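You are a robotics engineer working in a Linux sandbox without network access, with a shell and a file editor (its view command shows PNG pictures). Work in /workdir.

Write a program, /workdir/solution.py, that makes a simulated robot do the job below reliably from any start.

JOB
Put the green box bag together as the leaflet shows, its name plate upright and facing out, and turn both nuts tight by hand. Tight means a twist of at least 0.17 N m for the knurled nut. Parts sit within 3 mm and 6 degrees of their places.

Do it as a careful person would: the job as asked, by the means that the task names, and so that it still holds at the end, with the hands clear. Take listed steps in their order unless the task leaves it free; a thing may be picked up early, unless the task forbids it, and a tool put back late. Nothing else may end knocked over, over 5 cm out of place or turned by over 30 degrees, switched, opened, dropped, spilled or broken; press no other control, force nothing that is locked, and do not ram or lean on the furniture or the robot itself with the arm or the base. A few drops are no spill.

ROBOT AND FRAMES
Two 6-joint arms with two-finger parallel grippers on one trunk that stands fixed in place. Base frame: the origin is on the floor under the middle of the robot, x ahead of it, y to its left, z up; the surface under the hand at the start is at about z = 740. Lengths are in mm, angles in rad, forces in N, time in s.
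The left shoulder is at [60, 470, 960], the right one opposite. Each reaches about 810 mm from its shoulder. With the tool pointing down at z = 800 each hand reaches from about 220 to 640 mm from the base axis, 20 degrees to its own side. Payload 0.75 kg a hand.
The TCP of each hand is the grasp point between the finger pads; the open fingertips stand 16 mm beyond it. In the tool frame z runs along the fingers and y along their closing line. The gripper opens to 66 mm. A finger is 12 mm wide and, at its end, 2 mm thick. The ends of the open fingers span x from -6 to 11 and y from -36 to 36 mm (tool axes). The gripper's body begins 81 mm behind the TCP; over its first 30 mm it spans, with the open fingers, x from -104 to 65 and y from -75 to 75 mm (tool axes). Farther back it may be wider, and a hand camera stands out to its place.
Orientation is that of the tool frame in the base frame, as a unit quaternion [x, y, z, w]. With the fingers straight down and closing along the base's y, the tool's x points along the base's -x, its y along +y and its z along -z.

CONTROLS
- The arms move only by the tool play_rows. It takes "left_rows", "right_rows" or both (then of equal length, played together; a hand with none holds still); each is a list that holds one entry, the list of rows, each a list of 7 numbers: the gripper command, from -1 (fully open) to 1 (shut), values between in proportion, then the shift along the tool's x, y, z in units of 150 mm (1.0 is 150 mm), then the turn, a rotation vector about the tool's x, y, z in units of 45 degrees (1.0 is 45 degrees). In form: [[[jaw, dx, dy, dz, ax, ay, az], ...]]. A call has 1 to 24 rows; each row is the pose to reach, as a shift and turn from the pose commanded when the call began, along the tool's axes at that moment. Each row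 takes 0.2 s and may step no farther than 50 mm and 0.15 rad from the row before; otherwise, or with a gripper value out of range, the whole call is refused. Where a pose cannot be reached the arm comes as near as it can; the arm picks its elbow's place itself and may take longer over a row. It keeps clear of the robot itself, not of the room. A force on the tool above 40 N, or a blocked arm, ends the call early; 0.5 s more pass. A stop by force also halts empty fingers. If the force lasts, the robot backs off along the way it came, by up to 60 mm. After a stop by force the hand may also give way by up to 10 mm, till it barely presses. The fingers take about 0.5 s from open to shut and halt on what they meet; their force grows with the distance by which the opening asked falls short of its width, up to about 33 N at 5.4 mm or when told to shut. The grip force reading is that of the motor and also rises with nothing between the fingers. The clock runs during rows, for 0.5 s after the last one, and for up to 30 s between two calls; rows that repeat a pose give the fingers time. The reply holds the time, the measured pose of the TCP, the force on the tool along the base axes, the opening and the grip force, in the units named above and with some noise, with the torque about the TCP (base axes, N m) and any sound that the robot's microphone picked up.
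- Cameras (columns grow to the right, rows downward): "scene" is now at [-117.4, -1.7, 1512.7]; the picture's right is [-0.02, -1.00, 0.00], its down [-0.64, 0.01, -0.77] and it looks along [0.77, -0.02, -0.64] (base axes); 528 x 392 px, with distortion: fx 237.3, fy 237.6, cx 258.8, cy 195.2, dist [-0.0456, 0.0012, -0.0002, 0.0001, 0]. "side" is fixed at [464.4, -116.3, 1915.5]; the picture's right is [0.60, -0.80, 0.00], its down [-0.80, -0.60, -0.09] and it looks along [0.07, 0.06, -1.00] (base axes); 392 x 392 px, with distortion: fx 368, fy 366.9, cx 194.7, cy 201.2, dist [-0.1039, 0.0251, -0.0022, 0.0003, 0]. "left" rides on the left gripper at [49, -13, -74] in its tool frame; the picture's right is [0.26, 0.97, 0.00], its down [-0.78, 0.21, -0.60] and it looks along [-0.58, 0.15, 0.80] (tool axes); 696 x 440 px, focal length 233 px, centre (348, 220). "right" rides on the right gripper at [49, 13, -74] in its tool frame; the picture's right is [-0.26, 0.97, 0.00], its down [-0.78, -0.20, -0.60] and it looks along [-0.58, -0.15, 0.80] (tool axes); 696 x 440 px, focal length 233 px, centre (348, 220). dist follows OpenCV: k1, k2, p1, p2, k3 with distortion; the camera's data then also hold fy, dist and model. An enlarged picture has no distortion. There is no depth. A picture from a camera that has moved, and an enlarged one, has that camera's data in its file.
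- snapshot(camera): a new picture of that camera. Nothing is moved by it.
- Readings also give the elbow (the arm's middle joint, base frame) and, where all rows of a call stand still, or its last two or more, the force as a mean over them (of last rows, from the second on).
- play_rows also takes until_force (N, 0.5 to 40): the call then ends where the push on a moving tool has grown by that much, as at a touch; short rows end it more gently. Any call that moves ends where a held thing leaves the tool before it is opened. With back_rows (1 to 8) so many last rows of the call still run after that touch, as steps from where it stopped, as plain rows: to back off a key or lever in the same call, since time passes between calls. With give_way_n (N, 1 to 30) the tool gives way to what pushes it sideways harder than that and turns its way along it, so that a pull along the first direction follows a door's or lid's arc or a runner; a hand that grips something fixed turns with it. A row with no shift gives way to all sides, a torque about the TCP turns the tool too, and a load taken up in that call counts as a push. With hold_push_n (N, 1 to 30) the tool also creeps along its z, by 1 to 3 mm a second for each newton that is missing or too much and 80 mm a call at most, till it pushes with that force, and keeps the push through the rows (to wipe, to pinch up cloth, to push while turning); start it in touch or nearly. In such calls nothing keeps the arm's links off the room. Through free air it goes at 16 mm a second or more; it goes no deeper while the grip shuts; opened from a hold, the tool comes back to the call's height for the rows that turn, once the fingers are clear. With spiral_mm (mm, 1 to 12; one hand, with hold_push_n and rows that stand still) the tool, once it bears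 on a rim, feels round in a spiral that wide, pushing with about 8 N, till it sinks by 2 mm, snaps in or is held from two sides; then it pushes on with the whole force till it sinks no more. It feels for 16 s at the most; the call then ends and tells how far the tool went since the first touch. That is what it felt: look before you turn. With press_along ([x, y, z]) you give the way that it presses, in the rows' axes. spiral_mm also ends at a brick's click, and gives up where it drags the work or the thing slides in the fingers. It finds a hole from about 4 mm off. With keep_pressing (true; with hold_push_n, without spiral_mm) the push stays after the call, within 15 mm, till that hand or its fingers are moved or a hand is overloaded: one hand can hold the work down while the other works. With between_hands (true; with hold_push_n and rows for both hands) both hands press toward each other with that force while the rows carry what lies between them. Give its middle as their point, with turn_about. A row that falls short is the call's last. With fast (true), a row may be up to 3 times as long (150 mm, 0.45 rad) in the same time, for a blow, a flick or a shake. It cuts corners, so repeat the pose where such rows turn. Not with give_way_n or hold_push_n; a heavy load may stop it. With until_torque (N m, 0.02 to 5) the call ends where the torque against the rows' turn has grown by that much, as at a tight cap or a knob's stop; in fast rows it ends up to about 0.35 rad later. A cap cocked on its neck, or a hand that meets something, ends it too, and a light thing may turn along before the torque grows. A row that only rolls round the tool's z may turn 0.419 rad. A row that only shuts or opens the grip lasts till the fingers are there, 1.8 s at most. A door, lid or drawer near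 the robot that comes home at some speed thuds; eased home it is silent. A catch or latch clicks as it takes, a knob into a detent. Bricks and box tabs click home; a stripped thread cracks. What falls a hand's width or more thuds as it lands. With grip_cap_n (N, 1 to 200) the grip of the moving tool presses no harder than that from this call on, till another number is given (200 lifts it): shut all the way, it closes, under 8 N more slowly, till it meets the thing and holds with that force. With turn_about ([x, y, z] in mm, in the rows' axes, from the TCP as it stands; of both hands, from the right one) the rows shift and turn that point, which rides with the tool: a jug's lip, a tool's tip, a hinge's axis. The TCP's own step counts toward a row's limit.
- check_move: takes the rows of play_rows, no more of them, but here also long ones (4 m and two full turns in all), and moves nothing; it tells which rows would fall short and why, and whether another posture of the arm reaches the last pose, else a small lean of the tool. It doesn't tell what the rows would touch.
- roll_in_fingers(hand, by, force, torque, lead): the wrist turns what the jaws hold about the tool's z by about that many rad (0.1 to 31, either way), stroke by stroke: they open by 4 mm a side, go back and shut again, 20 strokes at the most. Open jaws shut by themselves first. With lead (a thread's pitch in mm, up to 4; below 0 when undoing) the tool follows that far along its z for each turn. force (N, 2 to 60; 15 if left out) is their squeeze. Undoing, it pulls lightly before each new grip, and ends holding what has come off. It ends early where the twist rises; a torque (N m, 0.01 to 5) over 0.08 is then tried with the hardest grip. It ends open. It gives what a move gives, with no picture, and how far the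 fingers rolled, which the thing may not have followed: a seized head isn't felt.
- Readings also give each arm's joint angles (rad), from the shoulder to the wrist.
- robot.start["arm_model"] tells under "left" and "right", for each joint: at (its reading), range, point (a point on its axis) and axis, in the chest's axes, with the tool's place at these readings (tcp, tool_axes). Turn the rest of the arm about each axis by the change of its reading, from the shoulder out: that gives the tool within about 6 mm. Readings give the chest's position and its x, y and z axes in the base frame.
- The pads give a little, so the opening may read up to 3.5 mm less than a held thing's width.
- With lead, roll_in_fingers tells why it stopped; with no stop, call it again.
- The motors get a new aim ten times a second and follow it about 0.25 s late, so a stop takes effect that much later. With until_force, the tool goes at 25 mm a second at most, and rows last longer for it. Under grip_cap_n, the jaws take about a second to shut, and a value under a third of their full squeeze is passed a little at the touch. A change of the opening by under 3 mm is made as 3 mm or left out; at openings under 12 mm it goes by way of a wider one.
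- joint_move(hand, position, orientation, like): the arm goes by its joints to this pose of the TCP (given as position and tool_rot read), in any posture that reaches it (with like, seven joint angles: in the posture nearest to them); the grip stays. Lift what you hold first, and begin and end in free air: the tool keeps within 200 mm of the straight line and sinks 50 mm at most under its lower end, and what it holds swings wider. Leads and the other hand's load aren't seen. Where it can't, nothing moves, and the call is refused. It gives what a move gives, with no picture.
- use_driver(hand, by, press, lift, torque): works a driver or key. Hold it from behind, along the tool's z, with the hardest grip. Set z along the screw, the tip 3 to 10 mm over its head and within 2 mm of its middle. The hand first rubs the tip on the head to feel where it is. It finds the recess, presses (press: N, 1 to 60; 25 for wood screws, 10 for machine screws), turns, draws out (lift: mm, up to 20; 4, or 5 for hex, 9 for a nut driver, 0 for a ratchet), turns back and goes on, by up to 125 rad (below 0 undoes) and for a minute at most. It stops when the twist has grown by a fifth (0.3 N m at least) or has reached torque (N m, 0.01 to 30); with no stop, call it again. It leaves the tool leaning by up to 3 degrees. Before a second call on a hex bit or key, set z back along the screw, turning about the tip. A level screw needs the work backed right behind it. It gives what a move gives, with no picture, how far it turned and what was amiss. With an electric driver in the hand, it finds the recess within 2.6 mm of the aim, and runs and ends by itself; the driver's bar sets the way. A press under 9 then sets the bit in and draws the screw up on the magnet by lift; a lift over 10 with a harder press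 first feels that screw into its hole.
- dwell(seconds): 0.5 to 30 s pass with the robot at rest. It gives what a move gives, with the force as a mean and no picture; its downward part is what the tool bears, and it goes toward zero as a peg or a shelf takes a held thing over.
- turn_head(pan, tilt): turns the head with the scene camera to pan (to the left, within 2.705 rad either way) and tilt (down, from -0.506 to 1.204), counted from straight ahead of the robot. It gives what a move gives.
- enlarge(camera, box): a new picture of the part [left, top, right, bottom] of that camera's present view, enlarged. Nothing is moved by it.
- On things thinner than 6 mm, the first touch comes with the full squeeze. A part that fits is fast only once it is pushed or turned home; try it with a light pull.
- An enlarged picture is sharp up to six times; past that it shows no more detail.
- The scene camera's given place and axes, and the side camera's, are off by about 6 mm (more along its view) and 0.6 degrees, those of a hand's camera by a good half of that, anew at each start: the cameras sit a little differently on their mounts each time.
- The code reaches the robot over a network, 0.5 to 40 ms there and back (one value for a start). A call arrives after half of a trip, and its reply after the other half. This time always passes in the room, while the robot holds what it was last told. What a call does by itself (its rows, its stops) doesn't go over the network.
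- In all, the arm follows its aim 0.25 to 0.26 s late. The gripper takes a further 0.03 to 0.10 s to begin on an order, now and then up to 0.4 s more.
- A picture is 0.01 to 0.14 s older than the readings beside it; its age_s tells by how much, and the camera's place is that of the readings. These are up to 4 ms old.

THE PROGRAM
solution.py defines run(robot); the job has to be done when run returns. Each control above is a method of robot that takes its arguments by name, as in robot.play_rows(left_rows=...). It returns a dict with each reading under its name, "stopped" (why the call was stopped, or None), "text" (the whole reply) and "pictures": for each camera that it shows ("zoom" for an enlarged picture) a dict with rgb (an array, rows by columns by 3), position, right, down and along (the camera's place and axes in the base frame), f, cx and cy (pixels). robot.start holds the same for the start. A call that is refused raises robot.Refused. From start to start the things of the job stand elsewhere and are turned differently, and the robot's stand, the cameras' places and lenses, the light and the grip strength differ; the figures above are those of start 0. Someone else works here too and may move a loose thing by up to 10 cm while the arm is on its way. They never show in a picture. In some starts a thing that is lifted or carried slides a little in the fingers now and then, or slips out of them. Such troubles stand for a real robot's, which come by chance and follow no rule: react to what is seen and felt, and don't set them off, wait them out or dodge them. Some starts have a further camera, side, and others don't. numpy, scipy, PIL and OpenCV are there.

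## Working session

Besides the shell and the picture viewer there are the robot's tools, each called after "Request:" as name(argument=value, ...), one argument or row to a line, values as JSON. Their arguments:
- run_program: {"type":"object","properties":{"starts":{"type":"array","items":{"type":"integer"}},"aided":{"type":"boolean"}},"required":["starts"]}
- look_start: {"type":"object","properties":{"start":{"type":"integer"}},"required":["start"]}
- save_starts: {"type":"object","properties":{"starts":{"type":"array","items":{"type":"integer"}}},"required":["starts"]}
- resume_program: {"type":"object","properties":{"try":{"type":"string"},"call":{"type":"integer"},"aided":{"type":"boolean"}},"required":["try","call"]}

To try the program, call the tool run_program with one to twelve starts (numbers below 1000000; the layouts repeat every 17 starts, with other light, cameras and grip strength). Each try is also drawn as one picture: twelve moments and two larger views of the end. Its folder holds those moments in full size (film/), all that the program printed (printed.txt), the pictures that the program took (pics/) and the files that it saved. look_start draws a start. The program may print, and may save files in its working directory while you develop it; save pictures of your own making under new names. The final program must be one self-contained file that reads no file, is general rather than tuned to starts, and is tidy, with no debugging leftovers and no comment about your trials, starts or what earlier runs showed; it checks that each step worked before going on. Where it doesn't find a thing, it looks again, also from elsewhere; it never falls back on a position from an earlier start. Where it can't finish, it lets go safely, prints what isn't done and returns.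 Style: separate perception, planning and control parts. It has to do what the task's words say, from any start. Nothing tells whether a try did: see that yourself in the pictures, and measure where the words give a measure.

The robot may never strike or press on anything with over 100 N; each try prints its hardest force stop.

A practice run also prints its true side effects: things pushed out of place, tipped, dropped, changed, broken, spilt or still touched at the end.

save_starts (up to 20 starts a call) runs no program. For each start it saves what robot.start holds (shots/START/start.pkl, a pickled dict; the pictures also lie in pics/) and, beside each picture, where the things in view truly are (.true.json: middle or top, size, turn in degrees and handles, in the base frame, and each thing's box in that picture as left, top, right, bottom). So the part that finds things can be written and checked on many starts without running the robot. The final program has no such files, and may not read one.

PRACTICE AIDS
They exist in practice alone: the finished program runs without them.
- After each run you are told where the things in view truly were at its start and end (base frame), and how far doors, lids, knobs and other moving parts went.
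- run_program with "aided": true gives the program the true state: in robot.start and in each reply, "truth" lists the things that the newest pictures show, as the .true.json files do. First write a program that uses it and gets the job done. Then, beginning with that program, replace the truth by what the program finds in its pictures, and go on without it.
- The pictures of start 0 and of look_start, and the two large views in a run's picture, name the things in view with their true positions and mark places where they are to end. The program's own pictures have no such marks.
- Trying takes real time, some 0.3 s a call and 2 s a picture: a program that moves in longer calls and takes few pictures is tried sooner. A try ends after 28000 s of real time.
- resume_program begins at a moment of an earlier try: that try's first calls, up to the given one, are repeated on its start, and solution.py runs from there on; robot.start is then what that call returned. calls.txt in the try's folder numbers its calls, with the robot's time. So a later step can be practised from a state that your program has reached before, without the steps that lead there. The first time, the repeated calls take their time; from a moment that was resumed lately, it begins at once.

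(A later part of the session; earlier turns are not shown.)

```bash
cd /workdir && cat src/l_hands.py
```

```text
# =============================================================================
# Control: what a hand does with a part
# =============================================================================

HOME = {hand: backward(hand, pose((200, 620 * side, 1050), pointing_down(0.3 * side))) for hand, side in SIDE.items()}
GENTLE_GRIP, TURNING_GRIP, FULL_GRIP = 9, 15, 200


class Hand:
    def __init__(self, link, world, eyes, name):
        self.link, self.world, self.eyes, self.name = link, world, eyes, name
        self.arm, self.part, self.grip = Arm(link, world, name), None, None

    def at_home(self):
        return np.abs(self.world.joints[self.name] - HOME[self.name]).max() < 0.1

    def park(self):
        if not self.at_home():
            self.arm.travel(self.world.tool_at(self.name, HOME[self.name]))
            self.arm.jump(HOME[self.name])

    def tool_for(self, place):
        """The tool's pose that has the held part at a place."""
        return place @ self.world.relative(self.part, self.name)

    def underside(self):
        """The held part's lower corners, in the tool frame."""
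        shape = kind_of(self.part).shape
        return apply(self.world.relative(self.name, self.part), box(*zip(shape.low[:2], shape.high[:2]), (0,)))

    def slip(self):
        """How far (mm, rad) the held part is from where the grip has it."""
        step = step_between(self.grip.tool @ pose(PAD), self.world.relative(self.part, self.name) @ pose(PAD))
        return norm(step[:3]), norm(step[3:])

    def present_grip(self):
        return self.grip.slid_to(self.world.relative(self.part, self.name))

    def see(self, name, also=()):
        if name not in self.eyes.look(self.name, [name], also=also):
            raise Setback(f"the {self.name} hand doesn't see the {name}")

    def holds(self, grip):
        return max(grip.width - 4.5 - 10 * grip.pinch.soft, 1) < self.arm.gap < grip.width + 2.5

    def is_empty(self):
        return self.arm.gap <= 1

    def check_hold(self):
        if self.is_empty():
            raise Setback(f"the {self.part} has slipped out of the {self.name} hand")
        if self.slip()[1] > 20 * DEG:
            raise Setback(f"the {self.part} isn't held the way that was planned")

    def _check_load(self):
        """The bag is too big to be seen by the hand that holds it."""
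        if not self.is_empty():
            self.eyes.look("scene" if self.part == "bag" else self.name, [self.part])
        self.check_hold()

    def _lift(self):
        """How high a part is lifted before it goes anywhere; the bag droops in the fingers."""
        return LIFT + (22 if self.part == "bag" else 4)

    def _note_hold(self, part, grip):
        """The pads have centred the part and squared it up."""
        frame = self.world.relative(self.name, part) @ grip.pinch.frame
        across = frame[:3, 1] * np.sign(frame[1, 1])
        squared = pose(frame[:3, 3] * [1, 0, 1], turn(np.cross(across, Y)) @ frame[:3, :3])
        self.part, self.grip = part, grip
        self.world.put(part, squared @ inverse(grip.pinch.frame), np.full(6, 1e-3), self.name)
        droop = 0.06 if part == "bag" else 0.015
        self.world.shake(part, np.array([1.2, 0.4, 1.0, droop, 0.025, droop]), self.arm.tool @ pose(PAD))
        if grip.pinch.soft:
            self.world.shapes[part] = lining_shape(round(2 * self.arm.gap + 2) / 2)

    def _watch(self, part, planned):
        """Makes sure that a part is still about where it was planned for."""
        if not self.eyes.look(self.name, [part]):
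            self.world.miss(part)
            raise Setback(f"the {self.name} hand doesn't see the {part}")
        step = step_between(planned, self.world.place(part))
        if norm(step[:3]) > 12 or norm(step[3:]) > 20 * DEG:
            raise Setback(f"the {part} isn't where it was")

    def _reach_round(self, part, grip):
        """Brings the open fingers round a part by sight; returns the tool's pose there."""
        world, arm, planned = self.world, self.arm, self.world.place(part)

        def tool(back=0.0):
            return backed(gripping_pose(kind_of(part).shape, world.place(part), grip), back)

        stand_off, along = tool(grip.depth + STAND_OFF), tool()[:3, 2]
        arm.open_to(WIDEST if Surroundings(world, self.name).finger_room(stand_off, WIDEST) > 6 else grip.opening)
        arm.travel(stand_off)
        self._watch(part, planned)
        arm.open_to(grip.opening)
        for _ in range(3):
            arm.settle(tool(grip.depth + 4), FINGER_TIP[:4], along, 0.8)
            self._watch(part, planned)
            miss = arm.miss(tool(grip.depth + 4), FINGER_TIP[:4], along)[0]
            if miss < 1.2:
                break
        if miss > 3:
            raise Setback(f"the {self.name} hand doesn't get to the {part}")
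        arm.sink(tool())
        return tool()

    def take(self, part, grip):
        tool = self._reach_round(part, grip)
        self.arm.shut(GENTLE_GRIP if grip.pinch.soft else FULL_GRIP)
        if not self.holds(grip):
            self.arm.open_to(grip.opening)
            self.withdraw(part)
            self.world.lose(part)
            raise Setback(f"the {self.name} hand gets no proper hold of the {part}")
        self._note_hold(part, grip)
        self.arm.line(raised(tool, self._lift()), pace=6)
        self._check_load()

    def release(self, opening):
        self.arm.open_to(opening)
        self.world.shapes[self.part], self.part = kind_of(self.part).shape, None

    def withdraw(self, part):
        """Rises until the fingers are clear of a part; a finger that is under it is drawn out first."""
        shape = kind_of(part).shape
        if abs(self.arm.tool[2, 1]) > 0.25:
            depth = depth_in(shape, self.world.relative(part, self.name), self.arm.gap)
            self.arm.line(backed(self.arm.tool, depth + 15))
        top = apply(self.world.place(part), shape.hull)[:, 2].max()
        tips = apply(self.arm.tool, fingertips(self.arm.gap))[:, 2].min()
        self.arm.line(raised(self.arm.tool, max(top - tips, 0) + 20))
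        self.arm.open_to(WIDEST)

    def set_down(self, goal):
        """Lowers the held part onto the table. Unless it stands upright there, it has to be looked for anew."""
        world, part = self.world, self.part
        self.arm.travel(self.tool_for(raised(goal, self._lift())))
        self._check_load()
        self.arm.settle(self.tool_for(raised(goal, self._lift() - 25)), self.underside(), -UP, 2.0, tries=4)
        self.arm.lower(self.tool_for(raised(goal, -1.5)))
        place = world.place(part)
        self.release(self.grip.parting)
        if is_upright(goal):
            place = pose((*place[:2, 3], TABLE), rot_z(yaw_of(place)))
        world.put(part, place, spread(2.5, 0.1, 0.1, 1.5))
        self.withdraw(part)
        if not is_upright(goal) or not self.eyes.look(self.name, [part]):
            world.lose(part)

    def _point_at(self, tool):
        """Brings the shut fingertips to just above a pose."""
        self.arm.shut(GENTLE_GRIP)
        self.arm.travel(raised(tool, 45))
        self.arm.settle(raised(tool, 25), FINGER_TIP[:4], -UP, 1.0, tries=5)
        self.arm.sink(raised(tool, 5))

    def press_on(self, part, force):
        """Presses on a part's top, and stays there."""
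        touch = pressing_pose(self.world, self.name, part, apply(self.world.place(part), fit_of(part).top))
        if not touch.hand:
            raise Setback(f"the {self.name} hand has no room to press on the {part}")
        self._point_at(touch.goal)
        if not self.arm.press(force, touch.goal[2, 3]):
            raise Setback(f"the {self.name} hand doesn't meet the {part}")

    def push(self, part, tool, way):
        """Pushes a part over the table with shut fingertips. Where it ends has to be looked for."""
        self._point_at(tool)
        self.arm.rise(-5, 3)
        self.arm.move_by(way, 5)
        self.arm.move_by(45 * UP - 8 * unit(way), 8)
        self.world.lose(part)
        self.arm.open_to(WIDEST)
        self.park()

    def steady_bag(self, nut):
        """Takes hold of the bag by its handle, on the side that is far from a nut."""
        cost, tool = steadying_pose(self.world, self.name, nut)
        if cost == np.inf:
            raise Setback(f"the {self.name} hand has no room to hold the bag")
        aim = inverse(self.world.place("handle")) @ tool
        self.arm.open_to(WIDEST)
        self.arm.travel(raised(tool, 50))
        self.see("handle", also=["bag"])
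        self.arm.settle(raised(self.world.place("handle") @ aim, 12), FINGER_TIP[:4], -UP, 1.0, tries=5)
        self.arm.sink(self.world.place("handle") @ aim)
        self.arm.shut(GENTLE_GRIP)
        if not 8 < self.arm.gap < 17:
            raise Setback(f"the {self.name} hand has no proper hold of the handle")

    def back_off(self):
        """After a setback: gets clear of things. A part that has left the fingers counts as lost."""
        if self.part:
            self.arm.let_fingers_settle()
            if not self.is_empty():
                return self.arm.get_clear()
            self.world.lose(self.part)
            self.release(8.0)
        elif self.arm.opening == 0 and not self.is_empty():
            self.arm.open_to(self.arm.gap + 12)
        self.park()
        self.arm.open_to(WIDEST)


# =============================================================================
# Control: putting a part in
# =============================================================================

class Insertion:
    """Brings the part that a hand holds to its seat."""

    def __init__(self, hand, turned):
        self.hand, self.arm, self.world, self.eyes = hand, hand.arm, hand.world, hand.eyes
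        self.part, self.fit, self.turned = hand.part, fit_of(hand.part), turned

    def tool(self, height):
        return self.hand.tool_for(raised(seat_of(self.world, self.part), height) @ self.turned)

    def height(self):
        """How far the held part is above its seat."""
        return apply(inverse(seat_of(self.world, self.part)) @ self.arm.tool, self.hand.underside())[:, 2].mean()

    def _look(self):
        """Measures the held part and what it goes into; returns what was seen."""
        shape = kind_of(self.part).shape
        mouth = apply(raised(seat_of(self.world, self.part), self.fit.entry),
                      box(*zip(shape.low[:2] - 15, shape.high[:2] + 15), (0,)))
        points = np.vstack([self.eyes.outline([self.part]), mouth])
        names = list(dict.fromkeys(["bag", *self.fit.hosts, self.part]))
        return self.eyes.look("scene", names, points) | self.eyes.look(self.hand.name, names, points)

    def sight(self):
        self.hand.check_hold()
        seen = self._look()
        self.hand.check_hold()
        if "bag" not in seen:
            self.world.miss("bag")
        if not {self.part, "bag"} <= seen:
            raise Setback(f"the {self.part} and the bag are not both in sight")

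    def line_up(self, stages):
        """Brings the held part to the first of some tool poses by sight, coming in toward the second."""
        for _ in range(4):
            start, end = stages()[:2]
            along = unit(step_between(start, end)[:3])
            self.arm.settle(start, self.hand.underside(), along, 0.6)
            self.sight()
            across, short = self.arm.miss(stages()[0], self.hand.underside(), along)
            if across < 0.9 and short < 1.6:
                break
        if across > 3:
            raise Setback(f"the {self.part} can't be lined up with its place")

    def after_touch(self):
        self.world.shake("bag", spread(0.8, 0, 0, 0.3))
        self.world.shake(self.part, np.array([0.3, 0.1, 0.3, 0.005, 0.015, 0.005]), self.arm.tool @ pose(PAD))

    def _stages(self, corner):
        seat = seat_of(self.world, self.part)
        return [self.hand.tool_for(seat @ stage) for stage in lead_in(self.part, self.turned, corner)]

    def _steadiness(self, corner):
        """A stroke is steadiest when the shoulder keeps sinking and the elbow is well bent."""
        first, last = (self.world.joints_for(self.hand.name, tool) for tool in self._stages(corner)[:2])
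        return (np.clip((last[1] - first[1]) / 0.01, -1, 0.5) + 2 * min(first[2], 1.0)
                + 20 * min(room_in_joints(first), room_in_joints(last), 0.05))

    def _sinks_to(self, tool, pace, slack):
        self.arm.line(tool, pace=pace)
        corners = self.hand.underside()
        return (apply(self.arm.tool, corners) - apply(tool, corners))[:, 2].mean() < slack

    def _engage(self):
        """Brings the part a little way in; tells whether it went."""
        corner = max(box(BOTH, BOTH, (0,))[:, :2], key=self._steadiness)
        self.line_up(lambda: self._stages(corner))
        went = all(self._sinks_to(tool, 1.5, 4.0) for tool in self._stages(corner)[1:])
        self.after_touch()
        if went:
            self.sight()
        return went and self.height() < lead_in(self.part, self.turned, corner)[-1][2, 3] + 4.5

    def _slide_home(self):
        """Takes the part down as far as the fingers have room; tells whether it went."""
        last = Planner(self.world, self.part).release_height(self.hand.name, self.tool(0), self.hand.grip.parting)
        last = self.fit.entry / 3 if last is None else last
        heights = np.arange(last, max(self.fit.entry - 25, last + 1), 22)[::-1]
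        return all(self._sinks_to(self.tool(height), 5, 6.0) for height in heights)

    def run(self):
        hand = self.hand
        self.arm.travel(self.tool(self.fit.entry + 20))
        for _ in range(4):
            self.sight()
            if self._engage() and self._slide_home():
                hand.release(hand.grip.parting)
                self.world.put(self.part, SEATS[self.part], spread(0.7, 1.5, 0.7, 0.5), "bag")
                return hand.withdraw(self.part)
            self.after_touch()
            self.arm.line(self.tool(self.fit.entry + 15))
        raise Setback(f"the {self.part} doesn't go in")


# =============================================================================
# Control: the nuts
# =============================================================================

STROKE, NUT_OPENING = 5.6, 37.0
STROKE_SINKS = THREAD_PITCH * STROKE / (2 * np.pi)
SNUG, ENOUGH_TWIST, TIGHT = 0.08, 0.22, 0.34  # N m as read, of which about 0.03 is the wrist's own friction


def wound_back(world, hand, tool):
    """The turn about the upright that puts the wrist, with the tool pointing down, at the start of a stroke."""
    return pose(axes=rot_z(STROKE / 2 - SIDE[hand] * world.joints_for(hand, tool)[5]))


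class ThreadStart(Insertion):
    """Sets the nut that a hand holds on its stud, and gives it its first turn. A light grip softens the jolt that the
    bag gets as the thread catches."""

    def _takes(self):
        self.arm.shut(GENTLE_GRIP)
        self.line_up(lambda: [self.tool(self.fit.entry + 3), self.tool(0)])
        self.arm.line(self.tool(self.fit.entry - 4), pace=1.5)
        turned = self.height() < self.fit.entry - 0.3 and self.arm.roll(STROKE, STROKE_SINKS, until_torque=SNUG)
        self.after_touch()
        self.hand.check_hold()
        return turned and {self.part, "bag"} <= self._look() and self.height() < self.fit.entry - 1.3

    def run(self):
        self.turned = self.turned @ wound_back(self.world, self.hand.name, self.tool(0))
        self.arm.travel(self.tool(self.fit.entry + 20))
        for _ in range(3):
            self.sight()
            if self._takes():
                height = self.height()
                self.arm.rise(3)
                self.hand.release(NUT_OPENING)
                return self.world.put(self.part, raised(SEATS[self.part], height), spread(0.3, 1, 0.3, 0.1), "bag")
            self.arm.shut(FULL_GRIP)
            self.arm.roll(self.arm.rolled_to(-STROKE / 2), -STROKE_SINKS)
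            self.arm.line(self.tool(self.fit.entry + 15))
        raise Setback(f"the thread doesn't take the {self.part}")


class NutTurning:
    """Turns a nut that is on its stud."""

    def __init__(self, hand, nut):
        self.hand, self.nut, self.arm, self.world = hand, nut, hand.arm, hand.world
        self.light, self.firm = (Grip(kind_of(nut).shape, kind_of(nut).pinches[0], 0.0, False, on_axis)
                                 for on_axis in (True, False))

    def _tool(self, grip):
        place = self.world.place(self.nut)
        return place @ wound_back(self.world, self.hand.name, place @ grip.tool) @ grip.tool

    def _look(self):
        """Brass hardly shows on brass; the nut's place also follows from the parts round it."""
        self.world.shake("bag", spread(1.5, 0, 0, 0.7))
        near = [self.nut.replace("nut", "washer"), "handle", "rim"]
        if not self.hand.eyes.look(self.hand.name, [self.nut], also=near):
            self.hand.see("bag")

    def _get_round(self, grip):
        """Brings the open fingers down round the nut."""
        self.arm.open_to(NUT_OPENING)
        self.arm.settle(raised(self._tool(grip), 22), FINGER_TIP[:4], -UP, 1.0)
        self.arm.sink(self._tool(grip))

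    def come(self):
        if self.hand.at_home():
            self.arm.travel(raised(self._tool(self.firm), 45))
            self._look()
            self._get_round(self.firm)

    def _take_anew(self, grip, force, aside, deeper):
        """Opens, winds the wrist back, and takes the nut by its knurl, within so much aside and so much deeper."""
        self.arm.open_to(NUT_OPENING)
        self.arm.roll(self.arm.rolled_to(-STROKE / 2), step=0.41)
        for attempt in range(4):
            self._look()
            x, y, z = (inverse(self.arm.tool) @ self._tool(grip))[:3, 3]
            if abs(x) < aside + 0.5 * attempt and abs(y) < 3.5 and -deeper < z < 2.5:
                self.arm.shut(force)
                break
            self._get_round(grip)
        if not self.hand.holds(grip):
            self.world.miss(self.nut)
            raise Setback(f"the {self.hand.name} hand gets no proper hold of the {self.nut}")

    def _let_go(self):
        self.arm.open_to(NUT_OPENING)
        self.hand.withdraw(self.nut)

    def run_down(self):
        """Turns the nut lightly, stroke by stroke, until it bears on its washer."""
        self.come()
        for _ in range(12):
            self._take_anew(self.light, TURNING_GRIP, 3.0, 5.5)
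            free = self.arm.roll(STROKE, STROKE_SINKS, until_torque=SNUG)
            self.world.local[self.nut] = raised(self.world.local[self.nut], -STROKE_SINKS * (1 if free else 0.5))
            self.world.shake(self.nut, spread(0, 0.4, 0, 0))
            if not free and self.world.local[self.nut][2, 3] < SEATS[self.nut][2, 3] + 2.8:
                return self._let_go()
        raise Setback(f"the {self.nut} doesn't run down")

    def _turn_firmly(self):
        """Turns on in small steps until the nut is tight or the fingers slip; returns the twists on the way."""
        self._take_anew(self.firm, FULL_GRIP, 1.3, 3.8)
        twists, turned = [0.0], 0.0
        while turned < 1.2 and twists[-1] < TIGHT and (max(twists) < ENOUGH_TWIST or twists[-1] > max(twists) - 0.1):
            step = 0.035 if twists[-1] > 0.13 else 0.07
            self.arm.roll(step)
            twists, turned = twists + [self.arm.twist], turned + step
        self.arm.unwind()
        return np.array(twists)

    def tighten(self):
        """The twist may rise and fall before the nut is home, so only a high one is believed at once. A grip that is
        too weak for that has to give enough twist several times over."""
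        stalls = 0
        for _ in range(14):
            twists = self._turn_firmly()
            stalls = stalls + 1 if (twists[1:] + twists[:-1]).max() / 2 >= ENOUGH_TWIST else 0
            if twists[-1] >= TIGHT or stalls == 4:
                return self._let_go()
        raise Setback(f"the {self.nut} doesn't get tight")
```

```bash
cd /workdir && cat src/m_job.py
```

```text
# =============================================================================
# The job: finding things
# =============================================================================

VIEWS = (((300, 230, 1040), -35), ((420, 300, 1020), -85), ((330, 90, 1020), 10))


class Finder:
    """Looks for things with all the cameras."""

    def __init__(self, world, eyes, hands):
        self.world, self.eyes, self.hands = world, eyes, hands

    def look_round(self, wanted=None):
        """Looks at the table from above with each free hand, until a wanted thing is found; returns the pictures."""
        pictures = []
        for hand in (hand for hand in self.hands.values() if not hand.part):
            side = SIDE[hand.name]
            for place, yaw in VIEWS:
                if not (wanted and self.world.knows(wanted)):
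                    hand.arm.travel(pose(np.multiply(place, (1, side, 1)), pointing_down(side * yaw * DEG, 10 * DEG)))
                    pictures.append(self.eyes.look_about(hand.name))
            hand.park()
        return pictures

    def _add_view(self, pictures, point, radius, height):
        """Adds a hand camera's picture of what lies round a point, from a side that the pictures don't have yet."""
        sights = []
        for picture in pictures:
            with self.world.as_in(picture):
                sights.append(unit(self.world.place(picture.camera)[:3, 3] - point))
        hand, tool = viewing_pose(self.world, point, radius, height, sights)
        if hand:
            self.hands[hand].arm.travel(tool)
            room = np.vstack([circle(*point[:2], z, radius) for z in (TABLE, point[2] + 20)])
            pictures.append(self.eyes.picture(hand, room))
            self.hands[hand].park()

    def _overviews(self, name):
        """Pictures of where a part may have fallen, and then of the whole table."""
        near = np.r_[np.clip(apply(self.world.last_place[name], kind_of(name).shape.middle)[:2], *WORK_AREA), TABLE]
        pictures = [self.eyes.picture("scene", circle(*near, 170), 0)]
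        for _ in range(2):
            self._add_view(pictures, near, 140, 210)
        yield pictures
        yield self.eyes.table_pictures() + self.look_round()

    def _search(self, name):
        """Takes close looks at the spots where a part seems to be, until it is made out."""
        shape = kind_of(name).shape
        radius = norm(shape.high - shape.low) / 2
        for overview in self._overviews(name):
            spots = self.eyes.likely_spots(name, overview)
            close = [[self.eyes.picture("scene", circle(*spot, radius), 15)] for spot in spots]
            for count, least in ((3, 0.78), (4, 0.7)):
                for spot, pictures in zip(spots, close):
                    for _ in range(count - len(pictures)):
                        self._add_view(pictures, spot, radius + 12, 55 + 1.3 * radius)
                    if self.eyes.identify(name, pictures, least):
                        return

    def height_in_bag(self, name):
        """How far above its seat a part is; None if it isn't there. The lining shows well only from close by."""
        seated = apply(self.world.place("bag") @ SEATS[name], kind_of(name).shape.cloud)
        pictures = [self.eyes.picture("scene", np.vstack([self.eyes.outline(["bag"]), seated]), 12)]
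        if name == "lining":
            self._add_view(pictures, apply(self.world.place("bag"), BAG_TOP * UP), 100, 110)
        return self.eyes.height_in_bag(name, pictures[-1])

    def _note_if_seated(self, name):
        """A part that is found over its seat may be part of the way in."""
        world = self.world
        offs = [inverse(seat_of(world, name) @ turned) @ world.place(name) for turned in ways_round(name)]
        off = min(offs, key=lambda one: abs(yaw_of(one)))
        engaged = fit_of(name).entry - off[2, 3] > (1 if name in NUTS else 5)
        if engaged and norm(off[:2, 3]) < 3 and max(tilt_of(off), abs(yaw_of(off)) / 3) < 6 * DEG:
            world.put(name, raised(SEATS[name], max(off[2, 3], 0)), spread(0.7, 1.5, 0.7, 0.5), "bag")

    def find(self, name):
        """Makes sure that a thing's place is known. A part that has fallen may have dropped into its seat."""
        world = self.world
        if world.knows(name):
            return
        has_seat = name in SEATS and all(host == "bag" or world.in_bag(host) for host in fit_of(name).hosts)
        if name not in world.upset:
            self.look_round(name)
        elif has_seat and self.height_in_bag(name) is not None:
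            world.upset.remove(name)
        if not world.knows(name):
            self._search(name)
            if not world.knows(name):
                raise Setback(f"the {name} isn't found")
            if has_seat:
                self._note_if_seated(name)


# =============================================================================
# The job: its steps
# =============================================================================

ATTEMPTS, SAME_SETBACKS = 16, 6


class Job:
    def __init__(self, robot):
        self.world = World(np.eye(4))
        self.link = Link(robot, self.world)
        self.link.call("turn_head", pan=0.0, tilt=0.8)
        scene = self.link.call("snapshot", camera="scene")["pictures"]["scene"]
        self.eyes = Eyes(self.link, self.world, dict(robot.start["pictures"], scene=scene))
        self.world.put("scene camera", self.eyes.whole["scene"].given, spread(6, 6, 0.6, 0.6))
        self.hands = {name: Hand(self.link, self.world, self.eyes, name) for name in HANDS}
        self.finder = Finder(self.world, self.eyes, self.hands)
        self.failed_grips, self.insertions = [], 0

    def survey(self):
        for hand in self.hands.values():
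            hand.arm.jump(HOME[hand.name])
        self.eyes.review_table()
        self.finder.look_round()

    def locate(self, name):
        """Brings the table up to date, and makes sure of the bag and of one part. Of two loose twins, the one on the
        left is the first."""
        world, twin = self.world, name.replace("1", "2")
        if not (self._holder_of(name) and world.knows("bag")):
            self.eyes.review_table()
        self.finder.find("bag")
        self.finder.find(name)
        if name != twin and all(world.knows(one) and world.parent[one] is None for one in (name, twin)):
            if world.place(name)[1, 3] < world.place(twin)[1, 3]:
                world.swap(name, twin)

    # --- moving things --------------------------------------------------------------------------------------

    def _holder_of(self, name):
        return next((hand for hand in self.hands.values() if hand.part == name), None)

    def _planner(self, name):
        """A grip that has failed twice isn't tried again."""
        return Planner(self.world, name, [one for one in self.failed_grips if self.failed_grips.count(one) > 1])

    def _picks(self, planner):
        """The ways to have a part in hand: as it is held, or as it can be taken."""
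        hand = self._holder_of(planner.name)
        if not hand:
            return planner.picks(self.world.place(planner.name))
        hand.grip = hand.present_grip()
        return [Carry(0.0, hand.name, hand.grip)]

    def _take(self, name, carry):
        if not carry.hand:
            raise Setback(f"no way is found to move the {name}")
        hand = self.hands[carry.hand]
        if not hand.part:
            self.failed_grips.append((carry.hand, carry.grip))
            hand.take(name, carry.grip)
            self.failed_grips, self.insertions = [], 0
        return hand

    def _move(self, name, carry):
        hand = self._take(name, carry)
        hand.set_down(carry.goal)
        hand.park()

    def _work_free(self, planner):
        """For a part that no hand can take where it lies: pushes it out of its corner, or else takes the bag away."""
        world, name = self.world, planner.name
        hand, tool, way = planner.push(world.place(name))
        if hand:
            return self.hands[hand].push(name, tool, way)
        hemmed_in = in_work_place(name, world.place(name)) and not self._bag_is_to_move()
        if hemmed_in and world.place(name)[2, 3] < TABLE + 40 and not world.in_bag("rim"):
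            mover = self._planner("bag")
            self._move("bag", mover.anywhere(self._picks(mover)))
        world.lose(name)
        raise Setback(f"no hand gets at the {name}")

    def _put_aside(self, name):
        """Moves a part to a free place; if it can be, to one from which it gets to its seat."""
        planner, saved = self._planner(name), self.world.snapshot()
        picks = self._picks(planner)
        if not picks:
            return self._work_free(planner)
        if self._bag_is_to_move():
            self.world.put("bag", WORK_PLACE, np.zeros(6))
        carry = planner.relay(picks)
        self.world.restore(saved)
        self._move(name, carry if carry.hand else planner.anywhere(picks))

    def _bag_is_to_move(self):
        """Once the rim is on, the bag has no wall left to take it by."""
        off = step_between(self.world.place("bag"), WORK_PLACE)
        return (norm(off[:3]) > 35 or norm(off[3:]) > 12 * DEG) and not self.world.in_bag("rim")

    def bring_bag(self):
        """Clears the work place, and sets the bag there."""
        world = self.world
        for _ in range(len(THINGS)):
            held = next((hand.part for hand in self.hands.values() if hand.part), None)
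            for name in {held or "bag", *world.upset}:
                self.locate(name)
            if not held and not self._bag_is_to_move():
                return
            in_the_way = [name for name in world.things()
                          if name in SEATS and not world.in_bag(name) and in_work_place(name, world.place(name))]
            name = held or (*in_the_way, "bag")[0]
            if name == "bag":
                planner = self._planner(name)
                picks = self._picks(planner)
                carry = planner.to_place(picks, WORK_PLACE)
                self._move(name, carry if carry.hand or not held else planner.anywhere(picks))
            else:
                self._put_aside(name)
        raise Setback("the bag doesn't get to the work place")

    def _seating(self, hand):
        """How the part that a hand holds can go to its seat, as it lies in the fingers now."""
        planner, (slid, swung), planned = self._planner(hand.part), hand.slip(), hand.grip
        carry = planner.seating(hand.name, hand.present_grip())
        if not carry.hand and slid < 6 and swung < 4 * DEG:
            carry = planner.seating(hand.name, planned)
        return carry if hand.holds(planned) and self.insertions < 3 else Carry()

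    def bring_in(self, name):
        """Takes a part and puts it in, if need be by way of other places on the table."""
        for _ in range(6):
            hand = self._holder_of(name)
            if not hand:
                carry = self._planner(name).to_seat(self.world.place(name))
                hand = self._take(name, carry) if carry.hand else None
            carry = self._seating(hand) if hand else Carry()
            if carry.hand:
                hand.grip, self.insertions = carry.grip, self.insertions + 1
                (ThreadStart if name in NUTS else Insertion)(hand, carry.goal).run()
                return hand
            self._put_aside(name)
            self.locate(name)
        raise Setback(f"the {name} can't be taken in a way that gets it to its place")

    def clear_hands(self):
        for hand in self.hands.values():
            hand.back_off()

    # --- the steps ------------------------------------------------------------------------------------------

    def check_seated(self, name, hand):
        """Makes sure that a part is down in its seat, and presses it there if it sticks."""
        world = self.world
        for presses in range(3):
            if presses:
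                hand.press_on(name, 12.0)
                hand.withdraw(name)
            hand.park()
            height = self.finder.height_in_bag(name)
            if height is None:
                world.lose(name)
                raise Setback(f"the {name} isn't seen in its place")
            if min(norm(step_between(SEATS[name] @ way, world.local[name])[3:]) for way in ways_round(name)) > 45 * DEG:
                break
            if height < 2.8:
                return
        world.attach(name, None)
        raise Setback(f"the {name} doesn't sit as it should")

    def _nearer_hand(self, name):
        return self.hands["left" if seat_of(self.world, name)[1, 3] > 0 else "right"]

    def _check_under(self, nut):
        """The parts that a nut goes on lie loose, and may have been jolted off since they were put on."""
        world, washer = self.world, nut.replace("nut", "washer")
        for name in ("handle", washer):
            if world.in_bag(name) and self.finder.height_in_bag(name) is None:
                world.lose(name)
        self.finder.find("handle")
        if not world.in_bag("handle"):
            raise Setback("the handle has come off its studs")
        if not world.in_bag(washer):
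            self.fit(washer)

    def fit(self, name):
        if name in NUTS and not (self._holder_of(name) or self.world.in_bag(name)):
            self.finder.find("bag")
            self._check_under(name)
        self.locate(name)
        if self._bag_is_to_move():
            self.bring_bag()
        hand = self._nearer_hand(name) if self.world.in_bag(name) else self.bring_in(name)
        if name in NUTS:
            NutTurning(hand, name).run_down()
            hand.park()
        else:
            self.check_seated(name, hand)

    def tighten(self, nut):
        """One hand turns the nut, while the other keeps the bag from turning along."""
        self.locate(nut)
        if not self.world.in_bag(nut):
            self.fit(nut)
        hand = self._nearer_hand(nut)
        helper, turning = self.hands[other(hand.name)], NutTurning(hand, nut)
        turning.come()
        helper.steady_bag(nut)
        turning.tighten()
        helper.arm.open_to(WIDEST)
        helper.withdraw("handle")
        self.clear_hands()

    def let_go(self):
        """Leaves nothing in the hands."""
        for hand in self.hands.values():
            if hand.part:
                planner = self._planner(hand.part)
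                self._move(hand.part, planner.anywhere(self._picks(planner)))

    def persist(self, step, *arguments):
        """Tries a step until it works, unless it keeps failing in the same way; tells whether it worked."""
        setbacks = []
        while len(setbacks) < ATTEMPTS and not any(setbacks.count(one) == SAME_SETBACKS for one in setbacks):
            try:
                if setbacks:
                    self.clear_hands()
                step(*arguments)
                return True
            except (Setback, ArithmeticError, LookupError, ValueError) as setback:
                print(f"Setback: {setback}")
                setbacks.append(str(setback))
        return False

    def run(self):
        steps = [("look over the table", self.survey), ("bring the bag within reach", self.bring_bag),
                 *((f"fit the {name}", self.fit, name) for name in SEATS),
                 *((f"tighten the {nut}", self.tighten, nut) for nut in NUTS)]
        while steps and self.persist(*steps[0][1:]):
            del steps[0]
        if steps:
            self.persist(self.let_go)
            self.persist(self.clear_hands)
            print("Not done: " + ", ".join(step[0] for step in steps))
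        else:
            print("Done: the bag is put together, and both nuts are tight")


def run(robot):
    Job(robot).run()
```

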